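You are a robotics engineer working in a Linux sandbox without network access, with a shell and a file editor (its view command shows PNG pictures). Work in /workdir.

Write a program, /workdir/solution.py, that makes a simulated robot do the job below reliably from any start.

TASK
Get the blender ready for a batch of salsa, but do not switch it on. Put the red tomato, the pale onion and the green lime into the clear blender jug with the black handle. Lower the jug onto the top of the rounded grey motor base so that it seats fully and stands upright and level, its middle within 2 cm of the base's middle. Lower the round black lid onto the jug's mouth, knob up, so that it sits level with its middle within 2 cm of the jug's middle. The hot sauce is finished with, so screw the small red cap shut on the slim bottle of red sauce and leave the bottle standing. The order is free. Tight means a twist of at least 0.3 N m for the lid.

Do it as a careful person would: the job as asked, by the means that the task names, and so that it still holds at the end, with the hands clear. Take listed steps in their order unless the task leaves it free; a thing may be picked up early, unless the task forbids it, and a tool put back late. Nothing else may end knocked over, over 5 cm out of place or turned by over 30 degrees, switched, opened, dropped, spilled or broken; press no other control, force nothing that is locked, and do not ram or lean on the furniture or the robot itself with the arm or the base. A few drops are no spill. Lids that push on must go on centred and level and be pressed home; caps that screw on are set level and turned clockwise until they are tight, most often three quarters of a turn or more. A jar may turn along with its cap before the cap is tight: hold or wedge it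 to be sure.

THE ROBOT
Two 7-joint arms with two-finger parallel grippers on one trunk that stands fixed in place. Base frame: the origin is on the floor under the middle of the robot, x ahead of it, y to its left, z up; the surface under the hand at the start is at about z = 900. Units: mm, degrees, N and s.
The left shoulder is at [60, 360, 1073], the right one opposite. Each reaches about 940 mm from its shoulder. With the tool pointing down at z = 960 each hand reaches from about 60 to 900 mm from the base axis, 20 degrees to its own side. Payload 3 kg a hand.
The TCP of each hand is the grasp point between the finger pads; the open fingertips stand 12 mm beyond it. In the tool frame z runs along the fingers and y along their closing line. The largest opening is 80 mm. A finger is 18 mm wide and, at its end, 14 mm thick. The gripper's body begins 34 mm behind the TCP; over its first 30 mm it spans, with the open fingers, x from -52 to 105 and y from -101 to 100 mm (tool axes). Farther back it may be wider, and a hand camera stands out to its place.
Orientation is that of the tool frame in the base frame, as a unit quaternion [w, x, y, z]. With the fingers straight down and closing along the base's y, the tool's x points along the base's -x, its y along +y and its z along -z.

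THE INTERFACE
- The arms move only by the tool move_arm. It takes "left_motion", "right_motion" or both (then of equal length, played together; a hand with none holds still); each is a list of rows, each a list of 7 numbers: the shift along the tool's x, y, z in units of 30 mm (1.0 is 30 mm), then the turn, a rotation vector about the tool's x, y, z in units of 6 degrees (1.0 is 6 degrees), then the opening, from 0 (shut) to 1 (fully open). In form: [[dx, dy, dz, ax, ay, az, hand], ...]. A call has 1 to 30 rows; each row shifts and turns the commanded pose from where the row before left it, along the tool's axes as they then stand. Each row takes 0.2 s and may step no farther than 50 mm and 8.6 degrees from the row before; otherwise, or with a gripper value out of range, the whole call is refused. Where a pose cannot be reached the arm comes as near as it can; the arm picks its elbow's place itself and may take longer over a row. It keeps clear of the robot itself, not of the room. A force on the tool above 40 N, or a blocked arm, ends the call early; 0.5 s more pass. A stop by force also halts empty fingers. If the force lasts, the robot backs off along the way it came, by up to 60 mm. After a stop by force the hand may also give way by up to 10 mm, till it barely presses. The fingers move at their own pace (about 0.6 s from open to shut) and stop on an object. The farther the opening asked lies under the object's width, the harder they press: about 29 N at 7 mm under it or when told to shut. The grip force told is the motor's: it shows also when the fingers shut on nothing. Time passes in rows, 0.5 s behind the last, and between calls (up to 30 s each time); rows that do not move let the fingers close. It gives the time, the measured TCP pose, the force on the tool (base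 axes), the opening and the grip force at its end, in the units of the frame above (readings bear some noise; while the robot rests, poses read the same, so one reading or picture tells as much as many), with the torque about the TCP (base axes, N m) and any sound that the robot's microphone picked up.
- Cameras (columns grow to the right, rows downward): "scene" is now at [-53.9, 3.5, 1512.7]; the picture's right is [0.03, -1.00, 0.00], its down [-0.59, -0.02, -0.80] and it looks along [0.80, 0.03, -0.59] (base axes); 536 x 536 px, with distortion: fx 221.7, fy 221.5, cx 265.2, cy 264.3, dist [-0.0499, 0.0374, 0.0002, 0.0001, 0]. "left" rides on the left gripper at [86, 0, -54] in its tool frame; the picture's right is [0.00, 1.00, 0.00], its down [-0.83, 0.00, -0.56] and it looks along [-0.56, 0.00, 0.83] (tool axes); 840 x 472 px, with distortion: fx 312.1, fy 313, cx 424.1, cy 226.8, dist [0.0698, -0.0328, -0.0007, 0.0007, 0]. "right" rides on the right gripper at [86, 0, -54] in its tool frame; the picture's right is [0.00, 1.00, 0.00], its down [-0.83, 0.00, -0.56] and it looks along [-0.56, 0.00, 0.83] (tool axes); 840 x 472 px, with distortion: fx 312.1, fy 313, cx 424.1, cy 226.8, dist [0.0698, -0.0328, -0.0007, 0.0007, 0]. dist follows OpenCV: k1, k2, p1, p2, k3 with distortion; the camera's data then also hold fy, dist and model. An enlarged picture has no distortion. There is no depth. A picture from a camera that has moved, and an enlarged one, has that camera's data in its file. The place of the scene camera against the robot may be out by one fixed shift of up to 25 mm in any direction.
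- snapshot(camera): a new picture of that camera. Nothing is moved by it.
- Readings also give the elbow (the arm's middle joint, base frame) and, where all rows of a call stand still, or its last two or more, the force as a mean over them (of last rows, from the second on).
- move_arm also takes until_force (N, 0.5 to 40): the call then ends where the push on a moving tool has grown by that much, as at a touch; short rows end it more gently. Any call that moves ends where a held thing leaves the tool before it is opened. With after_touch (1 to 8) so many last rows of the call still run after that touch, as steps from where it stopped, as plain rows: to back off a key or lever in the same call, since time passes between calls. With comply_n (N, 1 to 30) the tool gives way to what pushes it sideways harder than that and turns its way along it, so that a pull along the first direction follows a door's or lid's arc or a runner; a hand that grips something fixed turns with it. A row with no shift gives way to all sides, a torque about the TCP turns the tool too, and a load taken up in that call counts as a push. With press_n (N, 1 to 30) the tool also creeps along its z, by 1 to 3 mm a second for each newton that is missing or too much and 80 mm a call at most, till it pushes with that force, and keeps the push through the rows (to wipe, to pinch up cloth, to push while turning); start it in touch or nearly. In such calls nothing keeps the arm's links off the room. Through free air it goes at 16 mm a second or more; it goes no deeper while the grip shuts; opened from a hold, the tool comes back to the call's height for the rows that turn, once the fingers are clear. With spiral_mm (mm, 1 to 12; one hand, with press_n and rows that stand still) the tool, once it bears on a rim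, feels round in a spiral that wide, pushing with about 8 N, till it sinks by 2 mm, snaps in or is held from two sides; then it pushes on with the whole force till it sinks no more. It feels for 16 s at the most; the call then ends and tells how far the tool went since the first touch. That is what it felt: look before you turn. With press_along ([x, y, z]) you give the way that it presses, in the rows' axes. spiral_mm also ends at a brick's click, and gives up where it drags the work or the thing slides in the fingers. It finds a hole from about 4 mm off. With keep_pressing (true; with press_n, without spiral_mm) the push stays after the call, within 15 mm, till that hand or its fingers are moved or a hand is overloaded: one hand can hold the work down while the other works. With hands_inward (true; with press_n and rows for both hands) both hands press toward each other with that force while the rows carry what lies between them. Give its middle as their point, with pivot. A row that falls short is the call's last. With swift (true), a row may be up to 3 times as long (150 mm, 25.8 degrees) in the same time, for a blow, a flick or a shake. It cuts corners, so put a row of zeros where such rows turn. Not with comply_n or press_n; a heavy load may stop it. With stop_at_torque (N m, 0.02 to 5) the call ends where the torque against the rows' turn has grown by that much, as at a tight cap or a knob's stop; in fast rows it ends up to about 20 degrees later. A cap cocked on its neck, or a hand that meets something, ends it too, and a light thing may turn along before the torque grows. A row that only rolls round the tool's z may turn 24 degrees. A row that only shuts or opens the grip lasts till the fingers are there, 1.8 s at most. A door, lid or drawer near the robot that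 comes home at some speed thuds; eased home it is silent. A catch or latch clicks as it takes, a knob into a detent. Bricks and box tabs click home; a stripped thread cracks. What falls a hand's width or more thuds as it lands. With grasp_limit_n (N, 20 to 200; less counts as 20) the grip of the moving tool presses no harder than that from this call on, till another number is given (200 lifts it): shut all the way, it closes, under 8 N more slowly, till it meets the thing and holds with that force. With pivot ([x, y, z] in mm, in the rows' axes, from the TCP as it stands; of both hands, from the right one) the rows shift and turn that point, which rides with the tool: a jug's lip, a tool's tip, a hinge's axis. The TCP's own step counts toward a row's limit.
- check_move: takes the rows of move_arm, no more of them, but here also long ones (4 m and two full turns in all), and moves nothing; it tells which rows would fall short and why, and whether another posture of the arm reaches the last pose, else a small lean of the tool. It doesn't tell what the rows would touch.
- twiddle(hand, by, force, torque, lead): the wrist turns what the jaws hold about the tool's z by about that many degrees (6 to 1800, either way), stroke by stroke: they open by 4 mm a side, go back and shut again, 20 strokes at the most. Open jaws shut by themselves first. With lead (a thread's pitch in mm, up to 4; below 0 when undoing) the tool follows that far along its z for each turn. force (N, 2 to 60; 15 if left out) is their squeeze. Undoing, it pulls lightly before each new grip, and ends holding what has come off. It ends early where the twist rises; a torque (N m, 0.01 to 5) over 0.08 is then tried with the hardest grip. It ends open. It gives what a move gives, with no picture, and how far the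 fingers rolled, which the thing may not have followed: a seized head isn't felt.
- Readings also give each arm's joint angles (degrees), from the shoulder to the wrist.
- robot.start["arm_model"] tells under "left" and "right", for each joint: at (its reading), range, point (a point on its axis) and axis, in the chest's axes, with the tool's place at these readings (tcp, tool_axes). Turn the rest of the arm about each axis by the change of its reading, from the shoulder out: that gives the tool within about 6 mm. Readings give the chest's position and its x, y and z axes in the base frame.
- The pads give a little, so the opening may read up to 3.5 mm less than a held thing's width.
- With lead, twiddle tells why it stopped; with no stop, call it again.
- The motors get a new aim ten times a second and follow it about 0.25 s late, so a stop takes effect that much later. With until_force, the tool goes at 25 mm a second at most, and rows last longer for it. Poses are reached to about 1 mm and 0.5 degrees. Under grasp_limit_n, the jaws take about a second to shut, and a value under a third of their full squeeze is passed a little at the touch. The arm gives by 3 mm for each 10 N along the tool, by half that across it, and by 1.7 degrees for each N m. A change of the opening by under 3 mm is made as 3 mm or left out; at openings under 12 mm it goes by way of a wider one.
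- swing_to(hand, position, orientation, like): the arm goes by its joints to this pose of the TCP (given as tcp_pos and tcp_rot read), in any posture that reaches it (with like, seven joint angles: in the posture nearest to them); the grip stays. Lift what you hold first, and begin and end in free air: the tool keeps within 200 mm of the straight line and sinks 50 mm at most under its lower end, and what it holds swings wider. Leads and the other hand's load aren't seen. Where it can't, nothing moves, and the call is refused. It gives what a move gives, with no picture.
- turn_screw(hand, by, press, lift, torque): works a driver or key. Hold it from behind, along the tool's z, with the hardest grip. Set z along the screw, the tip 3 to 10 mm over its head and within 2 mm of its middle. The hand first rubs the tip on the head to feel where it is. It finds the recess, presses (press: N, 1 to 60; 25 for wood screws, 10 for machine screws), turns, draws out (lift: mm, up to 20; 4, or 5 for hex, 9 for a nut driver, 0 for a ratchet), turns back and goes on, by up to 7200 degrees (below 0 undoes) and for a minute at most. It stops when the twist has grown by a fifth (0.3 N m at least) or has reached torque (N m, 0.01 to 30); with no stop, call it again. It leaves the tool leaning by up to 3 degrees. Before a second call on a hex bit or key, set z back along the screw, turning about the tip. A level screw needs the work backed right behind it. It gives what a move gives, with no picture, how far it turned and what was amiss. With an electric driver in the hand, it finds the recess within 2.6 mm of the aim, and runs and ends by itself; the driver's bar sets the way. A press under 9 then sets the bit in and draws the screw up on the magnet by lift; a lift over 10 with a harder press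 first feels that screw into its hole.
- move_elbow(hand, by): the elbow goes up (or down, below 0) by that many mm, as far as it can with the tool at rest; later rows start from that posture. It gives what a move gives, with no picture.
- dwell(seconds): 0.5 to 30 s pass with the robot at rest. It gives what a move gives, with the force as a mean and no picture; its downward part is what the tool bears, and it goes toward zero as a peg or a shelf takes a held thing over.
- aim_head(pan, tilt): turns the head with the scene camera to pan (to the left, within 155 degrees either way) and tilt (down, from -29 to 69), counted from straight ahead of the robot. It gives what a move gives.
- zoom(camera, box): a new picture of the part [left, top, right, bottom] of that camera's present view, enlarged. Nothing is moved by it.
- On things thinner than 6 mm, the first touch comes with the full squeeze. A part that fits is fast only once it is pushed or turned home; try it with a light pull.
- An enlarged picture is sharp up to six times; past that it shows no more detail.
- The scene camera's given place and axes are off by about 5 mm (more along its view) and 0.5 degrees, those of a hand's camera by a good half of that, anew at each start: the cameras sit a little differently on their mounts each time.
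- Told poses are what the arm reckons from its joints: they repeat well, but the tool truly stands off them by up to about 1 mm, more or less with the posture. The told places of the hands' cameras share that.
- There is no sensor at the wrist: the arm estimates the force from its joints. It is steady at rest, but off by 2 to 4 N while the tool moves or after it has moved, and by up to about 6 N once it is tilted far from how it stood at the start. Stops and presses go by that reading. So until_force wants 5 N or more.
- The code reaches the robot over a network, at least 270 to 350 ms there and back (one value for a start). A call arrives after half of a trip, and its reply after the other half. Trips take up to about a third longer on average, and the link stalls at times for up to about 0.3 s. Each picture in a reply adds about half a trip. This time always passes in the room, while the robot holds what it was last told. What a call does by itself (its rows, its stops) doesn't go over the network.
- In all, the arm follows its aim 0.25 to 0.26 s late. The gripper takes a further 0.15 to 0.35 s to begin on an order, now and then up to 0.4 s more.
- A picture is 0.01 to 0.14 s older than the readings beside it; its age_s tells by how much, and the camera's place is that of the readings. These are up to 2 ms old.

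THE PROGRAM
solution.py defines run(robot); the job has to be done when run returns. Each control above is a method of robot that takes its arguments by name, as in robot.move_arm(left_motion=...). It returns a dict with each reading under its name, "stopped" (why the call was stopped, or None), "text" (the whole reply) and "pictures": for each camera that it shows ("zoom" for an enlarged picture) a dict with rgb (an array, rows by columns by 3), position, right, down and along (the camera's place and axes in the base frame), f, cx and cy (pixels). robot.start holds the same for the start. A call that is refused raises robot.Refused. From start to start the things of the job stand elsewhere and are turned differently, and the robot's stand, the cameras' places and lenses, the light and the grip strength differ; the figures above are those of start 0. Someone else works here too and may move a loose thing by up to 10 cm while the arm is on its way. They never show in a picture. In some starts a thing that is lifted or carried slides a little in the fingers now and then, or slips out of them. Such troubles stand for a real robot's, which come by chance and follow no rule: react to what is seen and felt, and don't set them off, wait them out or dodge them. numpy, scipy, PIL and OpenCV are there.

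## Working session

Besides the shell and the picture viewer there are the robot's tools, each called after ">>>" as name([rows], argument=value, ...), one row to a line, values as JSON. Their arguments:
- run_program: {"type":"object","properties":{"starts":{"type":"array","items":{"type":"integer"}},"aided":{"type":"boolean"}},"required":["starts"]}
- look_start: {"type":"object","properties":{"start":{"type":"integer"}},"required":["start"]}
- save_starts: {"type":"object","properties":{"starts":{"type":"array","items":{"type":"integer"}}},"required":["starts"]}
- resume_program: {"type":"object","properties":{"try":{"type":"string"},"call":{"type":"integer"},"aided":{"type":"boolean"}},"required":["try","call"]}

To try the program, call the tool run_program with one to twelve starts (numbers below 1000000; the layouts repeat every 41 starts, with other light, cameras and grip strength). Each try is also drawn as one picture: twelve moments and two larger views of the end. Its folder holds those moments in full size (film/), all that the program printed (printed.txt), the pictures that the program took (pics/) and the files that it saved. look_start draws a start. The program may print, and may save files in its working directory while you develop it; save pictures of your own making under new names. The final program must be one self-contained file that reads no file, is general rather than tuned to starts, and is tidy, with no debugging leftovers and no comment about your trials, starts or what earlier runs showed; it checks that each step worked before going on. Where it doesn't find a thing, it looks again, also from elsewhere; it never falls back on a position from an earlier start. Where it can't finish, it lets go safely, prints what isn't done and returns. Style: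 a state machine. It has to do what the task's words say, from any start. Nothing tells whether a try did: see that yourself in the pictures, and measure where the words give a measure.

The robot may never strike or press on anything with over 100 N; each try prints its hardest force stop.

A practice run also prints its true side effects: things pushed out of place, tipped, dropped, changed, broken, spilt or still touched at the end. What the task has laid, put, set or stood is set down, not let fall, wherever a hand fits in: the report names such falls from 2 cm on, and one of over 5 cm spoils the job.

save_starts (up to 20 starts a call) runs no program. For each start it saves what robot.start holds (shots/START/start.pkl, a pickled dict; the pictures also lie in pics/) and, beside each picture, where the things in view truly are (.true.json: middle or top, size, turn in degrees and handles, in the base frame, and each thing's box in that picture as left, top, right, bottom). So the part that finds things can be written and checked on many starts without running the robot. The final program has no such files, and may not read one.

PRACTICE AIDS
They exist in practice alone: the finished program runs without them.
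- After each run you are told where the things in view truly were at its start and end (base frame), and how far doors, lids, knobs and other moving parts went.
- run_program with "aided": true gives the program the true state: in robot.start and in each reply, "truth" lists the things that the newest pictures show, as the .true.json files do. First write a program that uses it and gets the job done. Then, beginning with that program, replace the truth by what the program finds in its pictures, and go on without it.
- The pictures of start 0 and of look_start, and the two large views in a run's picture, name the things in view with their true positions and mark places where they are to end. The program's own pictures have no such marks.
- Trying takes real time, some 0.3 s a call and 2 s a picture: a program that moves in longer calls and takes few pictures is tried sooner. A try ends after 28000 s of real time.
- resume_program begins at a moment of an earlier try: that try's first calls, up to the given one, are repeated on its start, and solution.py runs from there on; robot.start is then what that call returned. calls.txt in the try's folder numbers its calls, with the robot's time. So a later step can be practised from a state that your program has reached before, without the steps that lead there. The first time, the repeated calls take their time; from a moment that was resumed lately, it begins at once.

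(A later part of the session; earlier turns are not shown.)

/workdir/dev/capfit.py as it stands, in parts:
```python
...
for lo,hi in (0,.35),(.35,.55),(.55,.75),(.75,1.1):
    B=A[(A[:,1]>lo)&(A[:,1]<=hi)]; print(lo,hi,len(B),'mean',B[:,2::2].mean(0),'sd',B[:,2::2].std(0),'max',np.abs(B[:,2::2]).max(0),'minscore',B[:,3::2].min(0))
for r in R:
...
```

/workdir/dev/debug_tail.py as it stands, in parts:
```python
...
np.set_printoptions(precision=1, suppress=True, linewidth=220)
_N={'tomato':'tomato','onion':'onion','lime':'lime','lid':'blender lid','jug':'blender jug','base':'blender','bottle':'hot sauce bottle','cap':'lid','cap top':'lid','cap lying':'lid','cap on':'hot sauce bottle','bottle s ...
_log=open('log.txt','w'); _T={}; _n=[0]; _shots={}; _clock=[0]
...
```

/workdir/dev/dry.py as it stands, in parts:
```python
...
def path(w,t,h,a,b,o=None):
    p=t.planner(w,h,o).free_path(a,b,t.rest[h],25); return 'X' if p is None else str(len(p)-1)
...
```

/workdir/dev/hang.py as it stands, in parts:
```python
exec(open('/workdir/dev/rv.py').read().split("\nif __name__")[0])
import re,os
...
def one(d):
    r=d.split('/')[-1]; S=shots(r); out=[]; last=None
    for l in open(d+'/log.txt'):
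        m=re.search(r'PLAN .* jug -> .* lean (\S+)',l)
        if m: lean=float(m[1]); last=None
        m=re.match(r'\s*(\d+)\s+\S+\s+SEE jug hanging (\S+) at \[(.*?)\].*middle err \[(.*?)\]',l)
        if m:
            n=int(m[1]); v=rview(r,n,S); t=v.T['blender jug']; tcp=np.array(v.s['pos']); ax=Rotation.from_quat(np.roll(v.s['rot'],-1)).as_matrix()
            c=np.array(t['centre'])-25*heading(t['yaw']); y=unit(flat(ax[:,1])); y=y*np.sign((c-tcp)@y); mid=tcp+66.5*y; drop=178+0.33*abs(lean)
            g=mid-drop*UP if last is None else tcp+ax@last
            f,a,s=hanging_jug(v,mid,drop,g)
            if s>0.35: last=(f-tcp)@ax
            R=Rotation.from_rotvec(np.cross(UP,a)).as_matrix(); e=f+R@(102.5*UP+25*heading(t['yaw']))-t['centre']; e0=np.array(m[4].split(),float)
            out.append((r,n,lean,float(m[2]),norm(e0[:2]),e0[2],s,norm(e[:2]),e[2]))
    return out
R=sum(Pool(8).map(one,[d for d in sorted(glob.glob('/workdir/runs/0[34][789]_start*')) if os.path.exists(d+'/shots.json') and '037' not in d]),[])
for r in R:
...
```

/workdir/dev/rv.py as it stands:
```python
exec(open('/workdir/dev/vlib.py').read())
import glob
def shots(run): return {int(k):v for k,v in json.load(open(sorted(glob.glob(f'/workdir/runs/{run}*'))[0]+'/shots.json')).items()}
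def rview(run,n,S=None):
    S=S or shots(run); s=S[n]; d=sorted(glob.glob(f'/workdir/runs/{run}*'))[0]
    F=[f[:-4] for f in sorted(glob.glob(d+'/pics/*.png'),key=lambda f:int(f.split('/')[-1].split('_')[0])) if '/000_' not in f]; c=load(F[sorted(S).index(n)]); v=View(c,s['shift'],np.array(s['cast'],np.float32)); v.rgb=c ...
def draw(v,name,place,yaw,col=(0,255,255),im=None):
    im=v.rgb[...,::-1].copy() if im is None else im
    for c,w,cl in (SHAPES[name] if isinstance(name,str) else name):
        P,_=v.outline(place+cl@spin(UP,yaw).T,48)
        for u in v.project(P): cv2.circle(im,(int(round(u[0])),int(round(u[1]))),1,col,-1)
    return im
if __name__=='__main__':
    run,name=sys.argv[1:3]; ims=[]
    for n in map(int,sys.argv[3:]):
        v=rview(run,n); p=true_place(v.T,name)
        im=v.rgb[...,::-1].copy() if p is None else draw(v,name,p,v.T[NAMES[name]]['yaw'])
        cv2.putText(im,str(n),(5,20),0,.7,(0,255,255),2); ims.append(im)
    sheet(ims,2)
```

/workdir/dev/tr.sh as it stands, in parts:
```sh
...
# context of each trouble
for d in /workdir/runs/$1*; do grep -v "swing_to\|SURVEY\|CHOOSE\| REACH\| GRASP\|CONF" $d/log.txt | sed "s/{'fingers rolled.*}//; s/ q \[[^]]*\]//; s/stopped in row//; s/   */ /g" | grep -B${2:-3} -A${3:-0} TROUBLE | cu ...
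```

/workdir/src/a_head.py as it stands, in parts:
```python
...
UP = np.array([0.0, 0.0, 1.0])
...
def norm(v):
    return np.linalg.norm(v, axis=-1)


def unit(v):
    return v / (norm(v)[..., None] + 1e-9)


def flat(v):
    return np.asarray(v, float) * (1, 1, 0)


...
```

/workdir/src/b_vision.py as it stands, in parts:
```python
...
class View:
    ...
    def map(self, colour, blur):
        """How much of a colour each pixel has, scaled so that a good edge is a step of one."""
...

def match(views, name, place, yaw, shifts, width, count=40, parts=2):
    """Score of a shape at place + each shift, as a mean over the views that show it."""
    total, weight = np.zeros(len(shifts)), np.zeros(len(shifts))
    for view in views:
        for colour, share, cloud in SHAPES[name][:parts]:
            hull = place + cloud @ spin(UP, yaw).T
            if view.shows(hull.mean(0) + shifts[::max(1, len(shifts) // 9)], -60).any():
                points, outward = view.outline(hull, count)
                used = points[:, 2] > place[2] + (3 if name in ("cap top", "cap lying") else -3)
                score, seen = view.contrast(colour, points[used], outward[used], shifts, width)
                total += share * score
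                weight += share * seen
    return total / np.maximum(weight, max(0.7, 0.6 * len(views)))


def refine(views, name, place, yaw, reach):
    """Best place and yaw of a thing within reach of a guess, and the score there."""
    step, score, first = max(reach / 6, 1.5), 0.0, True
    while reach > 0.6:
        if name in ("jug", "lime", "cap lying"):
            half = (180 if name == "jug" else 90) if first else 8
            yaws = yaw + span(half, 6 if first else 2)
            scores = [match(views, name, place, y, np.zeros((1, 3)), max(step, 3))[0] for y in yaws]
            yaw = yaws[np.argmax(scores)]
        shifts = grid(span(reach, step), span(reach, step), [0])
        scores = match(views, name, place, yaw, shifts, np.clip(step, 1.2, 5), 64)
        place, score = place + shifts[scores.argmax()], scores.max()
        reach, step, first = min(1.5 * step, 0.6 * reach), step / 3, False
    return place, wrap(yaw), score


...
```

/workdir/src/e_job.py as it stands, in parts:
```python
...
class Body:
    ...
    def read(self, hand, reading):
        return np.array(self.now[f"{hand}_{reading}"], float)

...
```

View /workdir/v/a.png

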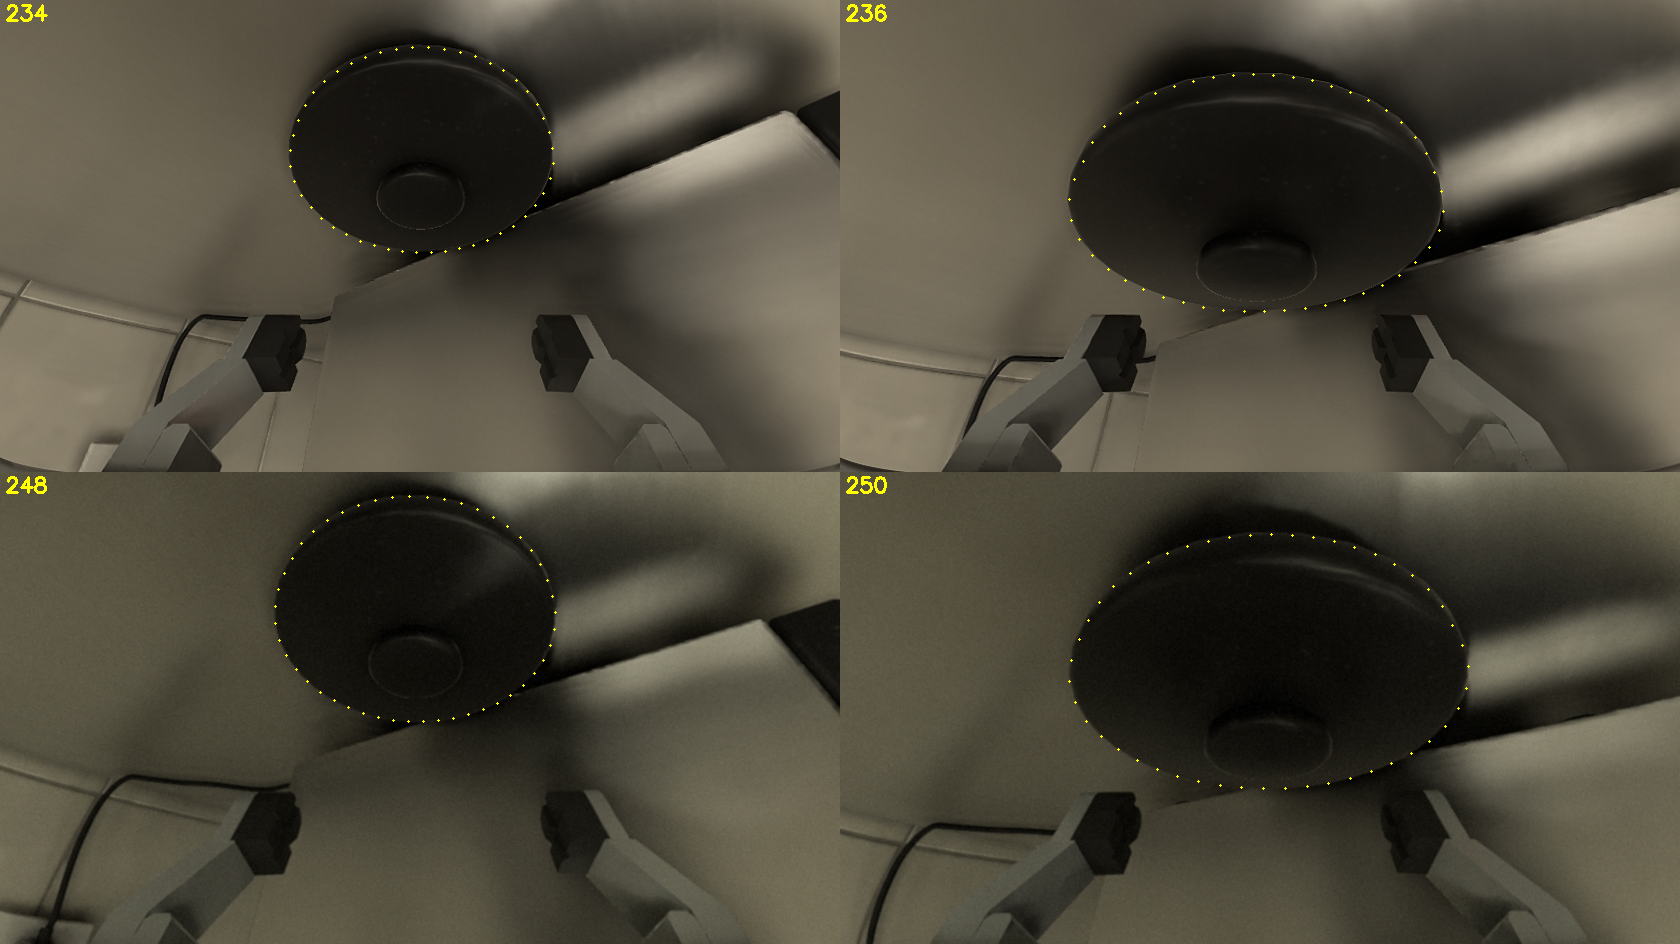

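```bash
cd /workdir; cat > dev/lidfit.py <<'E'
exec(open('/workdir/dev/rv.py').read().split("\nif __name__")[0])
import re,os
from multiprocessing import Pool
src=open('/workdir/src/b_vision.py').read(); a=src.index('def match('); b=src.index('def refine(')
M=[]
for ex in ('("cap top", "cap lying")','("cap top", "cap lying", "lid")'):
    exec(src[a:b].replace('("cap top", "cap lying")',ex)); M.append(match)
def one(d):
    global match
    r=d.split('/')[-1]; S=shots(r); done=set(); out=[]
    for l in open(d+'/log.txt'):
        m=re.match(r'\s*(\d+)\s+\S+\s+SEE lid \S+ at \[(.*?)\]',l)
        if m and m[1] not in done:
            done.add(m[1]); n=int(m[1]); v=rview(r,n,S); t=v.T.get('blender lid')
            if t is None or t['tilt']>5: continue
            p=np.array(t['centre'],float); p[2]=float(m[2].split()[2]); ray=unit(p+15*UP-v.origin); away=unit(flat(ray)); row=[p[2],-ray[2]]
            for match in M:
                q,_,s=refine([v],'lid',p+(2,2,0),0,14); row+=[norm(q-p),s]
            out.append((r,n,row))
    return out
R=sum(Pool(2).map(one,[d for d in sorted(glob.glob('/workdir/runs/0[34][789]_start*')) if os.path.exists(d+'/shots.json') and '037' not in d]),[])
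A=np.array([r[2] for r in R]); np.set_printoptions(precision=2,suppress=True)
for z in 0,1:
  for lo,hi in (0,.55),(.55,.75),(.75,1.1):
    B=A[(A[:,1]>lo)&(A[:,1]<=hi)&((A[:,0]>950)==z)]
    if len(B): print(z,lo,hi,len(B),'mean',B[:,2::2].mean(0),'max',np.abs(B[:,2::2]).max(0),'minscore',B[:,3::2].min(0))
for r in R:
    if max(r[2][2::2])>4: print(r[0],r[1],np.array(r[2]))
E
python3 dev/lidfit.py; grep -v "swing_to\|SURVEY\|CHOOSE\| REACH\| GRASP" runs/048_start29/log.txt | sed "s/ q \[[^]]*\]//; s/{'fingers rolled.*}//; s/stopped in row.*/STOP/" | awk '$1>=222 && $1<=345' | awk '!/move_arm/||/STOP/' | cut -c1-170 | head -64
```

```text
0 0 0.55 3 mean [9.73 9.73] max [11.33 11.33] minscore [0.4 0.4]
0 0.55 0.75 9 mean [4.22 4.22] max [10.15 10.15] minscore [0.38 0.38]
0 0.75 1.1 138 mean [1.46 1.46] max [3.56 3.56] minscore [0.51 0.51]
1 0.55 0.75 2 mean [1.27 1.27] max [2.15 2.15] minscore [0.73 0.73]
1 0.75 1.1 46 mean [1.62 1.62] max [3.43 3.43] minscore [0.46 0.46]
038_start13 110 [900.     0.42   9.49   0.42   9.49   0.42]
048_start2 234 [900.     0.7    4.28   0.46   4.28   0.46]
048_start2 248 [900.     0.72   4.08   0.5    4.08   0.5 ]
048_start2 250 [900.     0.56  10.15   0.38  10.15   0.38]
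048_start2 263 [900.     0.71   7.13   0.44   7.13   0.44]
048_start2 265 [900.     0.54   8.36   0.4    8.36   0.4 ]
048_start2 267 [900.     0.43  11.33   0.42  11.33   0.42]
226  460.7   FOUND lid[-2 -1  0] jug[1 1 0] base[0 0 0] bottle[-1  1  0] lost set()
226  460.7   CONF lid 0.80 lid 0.62 jug 0.36 jug 0.60 bottle 0.00 bottle 0.60
226  460.7 PLAN cap lid -> jug right cost 18 lean 12.0 place [432.3 216.4 940.1] end [ 621.   -93.4 1295.1] cpu 2
231  472.2   SEE lid 0.74 at [436.  218.5 900. ] moved [3.6 2.1 0. ] err [2.  1.5 0. ] tilt 0
233  476.3   SEE lid 0.57 at [436.  218.8 900. ] moved [0.  0.3 0. ] err [2.  1.8 0. ] tilt 0
235  478.9   SEE lid 0.72 at [436.  218.8 900. ] moved [0. 0. 0.] err [2.  1.8 0. ] tilt 0
236  481.8 CARRY
238  483.2   SEE slide lid 0.63 drop 1.5 belief err [1.9 1.4 1.1] tilt 1
240  488.9   SEE slide lid 0.47 drop -2.0 belief err [ 1.9  1.2 -0.1] tilt 0
242  493.6   SEE slide lid 0.52 drop 4.5 belief err [2.5 1.5 6.4] tilt 0
242  493.6 SEAT
244  498.9     move_arm right [ 620.5  -92.8 1288.5] op 49.5 gf 32.8 F [1.1 1.2 0. ]  STOP
247  504.6     move_arm right [ 619.2  -96.6 1288.9] op 49.5 gf 32.3 F [ 2.4  2.7 -1. ]  STOP
250  509.9     move_arm right [ 622.3  -96.4 1288.8] op 49.5 gf 32.1 F [ 0.7  4.  -1. ]  STOP
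253  514.9     move_arm right [ 625.3  -93.2 1289.4] op 49.5 gf 32.1 F [-0.9  0.9  1.7]  STOP
256  520.1     move_arm right [ 622.9  -90.4 1288.9] op 49.5 gf 32.9 F [-0.4 -0.1 -0.1]  STOP
259  525.4     move_arm right [ 619.6  -90.8 1289. ] op 49.5 gf 32.2 F [ 2.4 -0.6 -2. ]  STOP
262  530.7     move_arm right [ 616.9  -93.2 1289.3] op 49.5 gf 32.2 F [2.1 1.6 0.2]  STOP
265  535.6     move_arm right [ 615.   -96.2 1290.5] op 49.5 gf 32.7 F [3.8 3.5 0.5]  STOP
268  540.7     move_arm right [ 620.1 -101.3 1290.4] op 49.5 gf 32.6 F [ 1.7  5.1 -1.2]  STOP
271  545.7     move_arm right [ 626.6  -96.2 1290. ] op 49.5 gf 32.4 F [-0.9  3.4  0.4]  STOP
274  549.8     move_arm right [ 627.7  -89.9 1298.6] op 49.5 gf 32.5 F [-0.1 -0.9 -0.9]  STOP
277  553.6     move_arm right [ 621.8  -86.5 1300.1] op 49.5 gf 32.4 F [ 1.3  0.  -2. ]  STOP
280  558.7     move_arm right [ 614.6  -90.  1289.6] op 49.5 gf 32.5 F [ 3.8  1.8 -0.7]  STOP
283  564.2     move_arm right [ 616.6 -100.2 1290.6] op 49.5 gf 32.3 F [ 2.   2.7 -1.1]  STOP
286  569.5     move_arm right [ 624.3 -101.  1291.7] op 49.5 gf 32.8 F [ 0.   2.4 -1.8]  STOP
289  573.6     move_arm right [ 630.4  -93.3 1300.4] op 49.5 gf 32.2 F [ 1.6  1.8 -2.1]  STOP
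292  577.9     move_arm right [ 624.8  -86.2 1295.4] op 49.5 gf 32.3 F [ 0.9  0.  -0.8]  STOP
295  583.1     move_arm right [ 616.9  -86.1 1290.2] op 49.5 gf 32.2 F [ 3.5  0.3 -1.6]  STOP
298  588.6     move_arm right [ 612.9  -92.7 1289.3] op 49.5 gf 32.5 F [ 3.2  1.7 -1. ]  STOP
301  593.3     move_arm right [ 609.5  -96.3 1291.2] op 49.5 gf 32.0 F [2.5 2.8 0.8]  STOP
304  598.4     move_arm right [ 611.6 -100.7 1291.4] op 49.5 gf 32.2 F [ 2.   3.8 -0.3]  STOP
307  602.4     move_arm right [ 618.4 -105.7 1300.6] op 49.5 gf 32.3 F [ 2.5  2.1 -0.9]  STOP
310  606.2     move_arm right [ 623.1 -105.1 1300.7] op 49.5 gf 32.2 F [ 1.2  2.9 -0.9]  STOP
313  610.1     move_arm right [ 629.6 -101.4 1300.6] op 49.5 gf 32.8 F [0.5 1.  0. ]  STOP
316  613.8     move_arm right [ 632.9  -96.9 1300.3] op 49.5 gf 32.4 F [ 0.1  1.  -0.1]  STOP
319  617.6     move_arm right [ 632.   -89.7 1300.4] op 49.5 gf 32.2 F [1.  0.7 0.7]  STOP
322  621.5     move_arm right [ 630.3  -85.9 1300.1] op 49.5 gf 32.3 F [ 1.2 -0.3  1. ]  STOP
325  625.5     move_arm right [ 622.5  -81.9 1296.4] op 49.5 gf 32.9 F [ 1.3  0.3 -0.6]  STOP
328  629.9     move_arm right [ 619.   -81.6 1295.9] op 49.5 gf 32.9 F [ 1.9  0.5 -0.2]  STOP
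331  635.2     move_arm right [ 611.9  -85.8 1287.5] op 49.5 gf 32.3 F [0.9 2.7 1.3]  STOP
331  635.2 RELEASE
334  638.9   SEE lid 0.60 at [ 611.2  -86.3 1243. ] moved [-0.7 -0.7  0. ] err [1.2 0.7 0. ] tilt 0
334  638.9 TROUBLE release the lid is off the middle of the jug
334  638.9 RECOVER
339  646.6   FOUND lid[1 1 0] jug[ 8 -6  0] base[0 0 0] bottle[-1  1  0] lost set()
339  646.6   CONF lid 0.07 lid 0.65 jug 0.38 jug 0.38 bottle 0.00 bottle 0.60
339  646.6 PLAN cap lid -> jug right cost 13 lean 12.0 place [ 611.2  -86.3 1283.1] end [ 621.   -93.4 1295.1] cpu 2
343  656.4   SEE lid 0.48 at [ 611.7  -87.4 1243. ] moved [ 0.5 -1.   0. ] err [ 1.7 -0.4  0. ] tilt 0
345  660.4   SEE lid 0.55 at [ 611.7  -87.4 1243. ] moved [0. 0. 0.] err [ 1.7 -0.4  0. ] tilt 0
```

```bash
cd /workdir; ls; wc -l src/*; cat dev/build.sh
```

```text
__pycache__
dev
pics
runs
shots
solution.py
src
start0
v
   86 src/a_head.py
  317 src/b_vision.py
  198 src/c_model.py
  448 src/d_plan.py
  604 src/e_job.py
 1653 total
#!/bin/bash
cd /workdir; cat src/a_head.py src/b_vision.py src/c_model.py src/d_plan.py src/e_job.py > solution.py
[ "$1" = final ] || cat dev/debug_tail.py >> solution.py
python3 -m py_compile solution.py && wc -l solution.py
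```

```bash
cd /workdir; sed -n 1,420p src/e_job.py
```

```text
# ---------------------------------------------------------------- the robot

class Body:
    """The robot's controls, in poses and postures instead of rows."""

    def __init__(self, robot):
        self.robot, self.now = robot, dict(robot.start)
        self.asked = dict.fromkeys(HANDS, 80.0)
        self.shift, self.cast = {}, {}

    def call(self, control, **arguments):
        """Runs a control and tells why it stopped, if it did."""
        try:
            reply = getattr(self.robot, control)(**arguments)
        except self.robot.Refused as refusal:
            raise Refusal(f"{control} was refused: {refusal}") from None
        self.now.update(reply)
        return reply.get("stopped")

    def read(self, hand, reading):
        return np.array(self.now[f"{hand}_{reading}"], float)

    def pose(self, hand):
        return self.read(hand, "tcp_pos"), Rotation.from_quat(np.roll(self.read(hand, "tcp_rot"), -1)).as_matrix()

    def posture(self, hand):
        return self.read(hand, "joint angles")

    def calibrate(self, hand):
        """Finds how the hand camera sits on its mount from the present picture, and gives that view."""
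        picture = self.now["pictures"][hand]
        view = View(picture)
        shift, score = camera_shift(view, *self.pose(hand), self.read(hand, "opening"))
        self.shift[hand], self.cast[hand] = shift * (score > 0.45), view.cast
        return View(picture, self.shift[hand], self.cast[hand])

    def view(self, hand):
        self.call("snapshot", camera=hand)
        return View(self.now["pictures"][hand], self.shift[hand], self.cast[hand])

    def grip(self, hand, opening, **options):
        """Drives the fingers to an opening; asks again if a thing that shifts between them ends the call."""
        self.asked[hand] = opening
        for _ in range(3):
            if not self.call("move_arm", **{hand + "_motion": [[0, 0, 0, 0, 0, 0, opening / 80]] * 2}, **options):
                break

    def move(self, hand, pose, pace, touch=None, within=6):
        """A straight move, pace mm to a row. With touch (N), tells whether it ended at a touch."""
        at, rows = self.pose(hand), []
        for place, axes in between(at, pose, min(steps(at, pose, pace, 5), 30)):
            rows.append([*((place - at[0]) @ at[1] / 30), *(np.degrees(rotvec(at[1].T @ axes)) / 6), self.asked[hand] / 80])
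            at = place, axes
        options = {"until_force": touch} if touch else {}
        stopped = self.call("move_arm", **{hand + "_motion": np.round(rows, 4).tolist()}, **options)
        if stopped and touch and "as much as was asked" in stopped:
            return True
        if stopped:
            raise (Slip if "left the tool" in stopped else Trouble)(stopped)
        if steps(self.pose(hand), pose, within, within / 2) > 1:
            raise Trouble(f"the {hand} hand fell short of its pose")
        return False

    def swing(self, hand, arm, route, stage=45):
        """Goes by the joints through a list of postures, in stages of so many degrees."""
        for start, end in zip(route, route[1:]):
            stages = int(np.abs((end - start) * (1, 1, 1, 1, 0.7, 0.7, 0.3)).max() // stage) + 1
            for q in np.linspace(start, end, stages + 1)[1:]:
                place, axes = arm.pose(q[None])
                stopped = self.call("swing_to", hand=hand, position=place[0].tolist(), like=q.tolist(),
                                    orientation=np.roll(Rotation.from_matrix(axes[0]).as_quat(), 1).tolist())
                if stopped or np.abs(self.posture(hand) - q).max() > 25:
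                    raise Trouble(stopped or f"the {hand} arm took another posture")


# ---------------------------------------------------------------- the job

BLENDER_STEPS = {
    "jug": "the jug is not on the motor base", "onion": "the onion is not in the jug",
    "lime": "the lime is not in the jug", "tomato": "the tomato is not in the jug", "lid": "the lid is not on the jug",
}
SAUCE_STEPS = {
    "cap": "the cap is not on the bottle", "screw": "the cap is not screwed tight", "home": "the bottle is not back in its place",
}
WAITS_FOR = {"lid": ("jug",) + FRUITS, "home": ("cap", "screw")}
MOST_TRIES = 10

# For each thing: the least outline score to know it where it is expected, and to trust a find elsewhere.
SCORES = {"tomato": (0.3, 0.45), "lime": (0.3, 0.45), "onion": (0.25, 0.35), "lid": (0.28, 0.4),
          "jug": (0.25, 0.38), "base": (0.55, 0.78), "bottle": (0.15, 0.22), "cap": (0.28, 0.38)}

# For each thing: the opening asked and the force limit to hold it, and the least and the most that the opening then reads.
HOLDS = {"tomato": (63.6, 200, 52, 69), "lime": (40, 20, 41, 62), "onion": (64, 28, 64.5, 78), "lid": (0, 200, 42, 56),
         "cap": (24.5, 20, 20, 31), "bottle": (0, 200, 16, 50), "jug": (0, 200, 1.2, 10)}

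# Things that drop into a mouth: how deep, and how far apart to try when they land on its rim.
SEATS = {"lid": (LID_PLUG, 4.5), "cap": (11, 1.5)}


def rings_of_tries(count):
    """Offsets on a honeycomb of unit pitch, nearest first."""
    offsets = grid(span(3, 1), span(3, 1)) @ [(1, 0, 0), (0.5, 0.866, 0)]
    return offsets[np.lexsort((bearing(offsets), norm(offsets).round(2)))[:count]]


class Job:
    """The state machine. Each state is a method that returns the name of the next one."""

    def __init__(self, robot):
        self.body, self.world, self.tactics = Body(robot), World(), Tactics(robot.start)
        self.done, self.tries, self.lost = {"home"}, Counter(), set(SCORES)
        self.steps = self.plan = self.in_hand = self.home = None
        self.trail, self.backs, self.views, self.overview = [], {}, [], {}

    def run(self):
        state = "orient"
        while state != "end":
            try:
                state = getattr(self, state)()
            except Trouble as trouble:
                print(f"{state}: {trouble}")
                self.tries["recover"] += 1
                state = "recover" if self.tries["recover"] < 40 else "give_up"

    # ---- states

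    def orient(self):
        """Calibrates the hand cameras and finds the counter."""
        views = [self.body.calibrate(hand) for hand in HANDS]
        self.world.origin, self.world.turn, _ = find_room(views)
        self.tactics.aim_rest(np.array([620.0, 0, COUNTER]))
        for hand in HANDS:
            self.body.swing(hand, self.tactics.arms[hand], [self.body.posture(hand), self.tactics.rest[hand]])
        self.views = views + [self.body.view(hand) for hand in HANDS]
        self.world.origin, self.world.turn, _ = find_room(self.views)
        self.tactics.aim_rest(self.world.from_room(np.array([250, 300, COUNTER])))
        return "survey"

    def survey(self):
        """With both hands at rest, checks where the things are; looks from elsewhere for any that are lost."""
        self.rest_hands()
        views, self.views = self.views or [self.body.view(hand) for hand in HANDS], []
        self.overview = dict(zip(HANDS, views[-2:]))
        self.find_things(views, SCORES)
        targets = [self.world.place[name] for name in self.lost if name in self.world.place]
        targets += list(self.world.from_room(np.array([(330, 90, 900), (330, 380, 900), (120, 430, 900), (120, 130, 900.0)])))
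        for target in targets:
            if self.lost:
                self.find_things(self.look_at(target), self.lost.copy())
        for name in self.lost:
            print(f"The {name} is nowhere to be seen.")
            self.world.place.pop(name, None)
        self.lost.clear()
        self.rest_hands()
        return "choose"

    def choose(self):
        """Plans the first open step that can be done now."""
        if self.steps is None:
            first = {"base", "bottle", "cap"} <= set(self.world.place) and self.tactics.sauce_goes_first(self.world)
            self.steps = [*SAUCE_STEPS, *BLENDER_STEPS] if first else [*BLENDER_STEPS, *SAUCE_STEPS]
        left = [step for step in self.steps if step not in self.done and self.tries[step] < MOST_TRIES]
        for step in left:
            if not set(WAITS_FOR.get(step, ())) & set(left):
                self.plan = self.plan_step(step) or self.plan_step(step)
                if self.plan:
                    self.tries[step] += 1
                    return "reach"
        if not left:
            return "report"
        self.tries[left[0]] += 3
        self.lost = set(SCORES) - set(self.world.place) - self.done
        return "survey"

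    def reach(self):
        """Brings the open fingers round the thing, looking at it on the way."""
        plan, hand = self.plan, self.plan.hand
        self.travel(hand, plan.q_before)
        self.approach(hand, plan, plan.name, 72 if plan.goal == "held" else GRIPS[plan.name][0])
        return "grasp"

    def grasp(self):
        plan, body = self.plan, self.body
        body.grip(plan.hand, HOLDS[plan.name][0], grasp_limit_n=HOLDS[plan.name][1])
        if plan.name == "tomato":
            self.feel_for_tomato()
        self.check_hold()
        if plan.goal == "held":
            return "screw"
        if plan.name == "bottle" and self.home is None:
            self.home = self.world.place["bottle"]
        self.in_hand, self.trail = (np.eye(3), -plan.offset @ plan.axes), [(plan.place, plan.axes)]
        return "carry"

    def carry(self):
        plan = self.plan
        for i, place in enumerate(plan.path):
            pose = place, plan.axes if i < 2 else plan.end_axes
            if i == 0 or steps(self.body.pose(plan.hand), self.corrected(pose), 2, 1) > 1:
                self.bring(pose, 8 if i == 0 else 20)
                self.steady(pose)
                self.trail.append(pose)
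            if plan.goal == "base" and i in (0, 3):
                self.check_base()
        return "seat" if plan.name in SEATS and plan.goal != "counter" else "lower"

    def lower(self):
        """Sets the thing down, or holds a fruit as deep in the jug's mouth as the hand fits."""
        plan = self.plan
        hover = plan.end + HOVER * UP, plan.end_axes
        if plan.goal == "jug":
            self.aim_at_mouth()
        elif self.steady(hover):
            self.steady(hover)
        beyond = 0 if plan.goal == "jug" else 5 if plan.name in FRUITS else 12
        for short in (6, 20):
            touched = self.bring((plan.end - beyond * UP, plan.end_axes), 3.5, 10 if plan.name == "jug" else 7)
            if plan.name == "jug" and not touched:
                self.lost.add("base")
                raise Trouble("nothing bears the jug")
            if self.above_end() < short:
                return "release"
        raise Trouble(f"the {plan.name} met something on the way down")

    def seat(self):
        """Lowers the lid or the cap into its mouth; where it lands on the rim, tries a little beside."""
        plan = self.plan
        depth, pitch = SEATS[plan.name]
        if plan.name == "cap":
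            self.aim_at_neck()
        for offset in pitch * rings_of_tries(37):
            above = plan.end + offset + 5 * UP, plan.end_axes
            self.bring(above, 8)
            if not self.bring((plan.end + offset - (depth + 10) * UP, plan.end_axes), 1.5, 6):
                self.lost.add(plan.goal)
                raise Trouble(f"nothing bears the {plan.name}")
            if self.above_end() < -0.6 * depth:
                plan["foot"] = plan.foot + offset
                return "release"
            self.bring(above, 8)
        raise Trouble(f"the {plan.name} did not find its seat")

    def release(self):
        """Lets go, draws back and sees whether the thing stands as it should."""
        plan, world = self.plan, self.world
        self.let_go()
        if plan.name in FRUITS and plan.goal == "jug":
            self.seek_in_jug([self.body.view(plan.hand)], plan.name)
            if plan.name not in self.done:
                raise Trouble(f"the {plan.name} is not seen in the jug")
            return "survey"
        if plan.goal == "bottle":
            self.sight(plan.hand, "bottle", 8)
            return "survey"
        self.sight(plan.hand, plan.name, 26 if plan.name == "jug" else 20)
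        if plan.name == "bottle":
            self.done = self.done | {"home"} if norm(world.place["bottle"] - self.home) < 35 else self.done - {"home"}
        elif plan.goal != "counter":
            if norm(flat(world.place[plan.name] - world.place[plan.goal])) > 11:
                raise Trouble(f"the {plan.name} is off the middle of the {plan.goal}")
            self.done.add(plan.name)
        return "survey"

    def screw(self):
        """With the bottle held, the other hand turns the cap till it is tight."""
        hand, body = OTHER[self.plan.hand], self.body
        self.travel(hand, self.plan.turn.q_before)
        self.approach(hand, self.plan.turn, "bottle", 50)
        body.grip(hand, 0, grasp_limit_n=200)
        if not 25 < body.read(hand, "opening") < 29:
            self.done.discard("cap")
            self.lost.add("cap")
            raise Trouble("the cap is not on the bottle")
        rolled, stopped = 0, None
        while rolled < 1400 and not stopped:
            stopped = body.call("twiddle", hand=hand, by=540, force=20, torque=0.45, lead=3.5)
            rolled += abs(body.now.get("fingers rolled", 540))
        body.asked[hand] = 50
        if "twist" not in (stopped or ""):
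            raise Trouble(f"the cap did not come tight ({stopped})")
        self.back_off(hand)
        self.sight(hand, "bottle", 10)
        self.done.add("screw")
        self.travel(hand, self.tactics.rest[hand])
        self.back_off(self.plan.hand)
        self.lost.add("bottle")
        return "survey"

    def recover(self):
        """Puts back what is still held, the way it came, and frees both hands."""
        if self.in_hand is not None:
            while self.trail and self.holding():
                place, axes = self.trail.pop()
                if self.trail:
                    self.bring((place, axes), 20)
                else:
                    self.bring((place - 5 * UP, axes), 3.5, 8)
            self.let_go()
        for hand in reversed(list(self.backs)):
            self.back_off(hand)
            self.travel(hand, self.tactics.rest[hand])
        return "survey"

    def give_up(self):
        for hand in HANDS:
            try:
                self.body.grip(hand, 80)
            except Trouble as trouble:
                print(trouble)
        return "report"

    def report(self):
        missing = [text for step, text in {**BLENDER_STEPS, **SAUCE_STEPS}.items() if step not in self.done]
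        print("Not done: " + "; ".join(missing) + "." if missing else "The blender is ready and the sauce is shut.")
        return "end"

    # ---- looking

    def find_things(self, views, names):
        """Brings the beliefs about the named things up to date, as far as the views show them."""
        world = self.world
        for name in SCORES:
            stowed = name in self.done and name not in world.place
            covered = name == "base" and world.place.get("jug", UP)[2] > COUNTER + 50
            if stowed or covered:
                self.lost.discard(name)
            elif name in names and not (name in world.place and self.confirm(views, name)):
                anywhere = name in self.lost or name not in world.place
                if anywhere or name not in self.done:
                    find = self.search_for(views, name, None if anywhere else world.place[name])
                    if find:
                        world.place[name], world.yaw[name] = find
                        self.lost.discard(name)
                        self.done.discard(name)
                    elif anywhere and name in FRUITS:
                        self.seek_in_jug(views, name)
            hull = RED_HULLS.get(name)
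            for view in views if hull is not None else ():
                if name in world.place:
                    view.drain(world.place[name] + hull)
                elif name in self.done and "jug" in world.place:
                    view.drain(world.place["jug"] + turned((55, 20), (66, JUG_HEIGHT)))

    def confirm(self, views, name):
        """Whether a thing is seen about where it is believed to be. A belief from close by beats a far view."""
        world = self.world
        known, lost = world.place[name], name in self.lost
        place, yaw, score = max((refine([view], name, known, world.yaw[name], 10) for view in views), key=lambda fit: fit[2])
        if score < SCORES[name][lost]:
            return False
        if lost:
            world.place[name], world.yaw[name] = place, yaw
            self.lost.discard(name)
        return True

    def search_for(self, views, name, near):
        """Place and yaw of a thing on the free part of the counter, or only around a place that it has left; or None."""
        world = self.world
        tiles = world.from_room(grid(np.arange(40, 640, 80), np.arange(40, 720, 80), [COUNTER]))
        others = [(world.place[other], radius_of(other) + radius_of(name) - 22)
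                  for other in world.place if other != name and other not in self.lost]

        def allowed(places):
            free = world.on_counter(places, 10) & (near is None or norm(flat(places - near)) < 125)
            for place, distance in others:
                free &= norm(flat(places - place)) > distance
            return free

        place, yaw, score = search(views, name, tiles if near is None else tiles[norm(flat(tiles - near)) < 180], allowed)
        return (place, yaw) if score > SCORES[name][1] and (near is None or norm(place - near) > 15) else None

    def seek_in_jug(self, views, name):
        """Counts a fruit as done if it shows inside the jug."""
        world = self.world
        if "jug" in world.place and max(fruit_in_jug(view, name, world.place["jug"]) for view in views) > 0.35:
            self.stow(name)

    def stow(self, name):
        """From now on a fruit is part of the jug, or the cap of the bottle."""
        self.world.place.pop(name, None)
        self.lost.discard(name)
        self.done.add(name)

    def look_at(self, target):
        """A view of a place on the counter from nearly above it, by the hand that gets there more easily."""
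        toward = unit(flat(-target))
        eyes = np.array([flat(target) + back * toward + z * UP for back in (30, 120, 220) for z in (1330, 1420)])
        self.rest_hands()
        options = [(hand, self.tactics.planner(self.world, hand).viewpoint(target, eyes, self.tactics.rest[hand]))
                   for hand in HANDS]
        hand, pose = min(options, key=lambda option: cost_of(option[1]))
        if pose is not None:
            self.travel(hand, pose.q)
        return [self.body.view(hand)]

    def sight(self, hand, name, reach, strictness=1.0):
        """Measures a thing from close by. The flatter the line of sight, the less it tells of the thing's distance."""
        world, view = self.world, self.body.view(hand)
        known, yaw, mouth = world.place[name], world.yaw[name], world.cap_mouth
        bottle = "bottle side" if view.origin[2] < known[2] + 150 else "cap on" if "cap" in self.done else "bottle"
        shape = {"bottle": bottle, "cap": "cap top"}.get(name, name)
        if name == "jug":
            place, score = standing_jug(view, known, reach, not self.done.isdisjoint(FRUITS))
        elif name == "cap":
            place, mouth, score = lie_of_cap(view, known, mouth, reach)
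        else:
            place, yaw, score = refine([view], shape, known, yaw, reach)
        if score < strictness * SCORES[name][0] or norm(place - known) > reach:
            self.lost.add(name)
            raise Trouble(f"the {name} is not where it was expected")
        ray = unit(known + SHAPES[shape][-1][2].mean(0)[2] * UP - view.origin)
        doubt, away = max(1 - (ray[2] / 0.55) ** 2, 0), unit(flat(ray))
        world.place[name], world.yaw[name] = place - doubt * ((place - known) @ away) * away, yaw
        self.lost.discard(name)
        agreement, world.cap_mouth = mouth @ world.cap_mouth, mouth
        if agreement < 0.96:
            raise Trouble("the cap lies otherwise than was thought")
```

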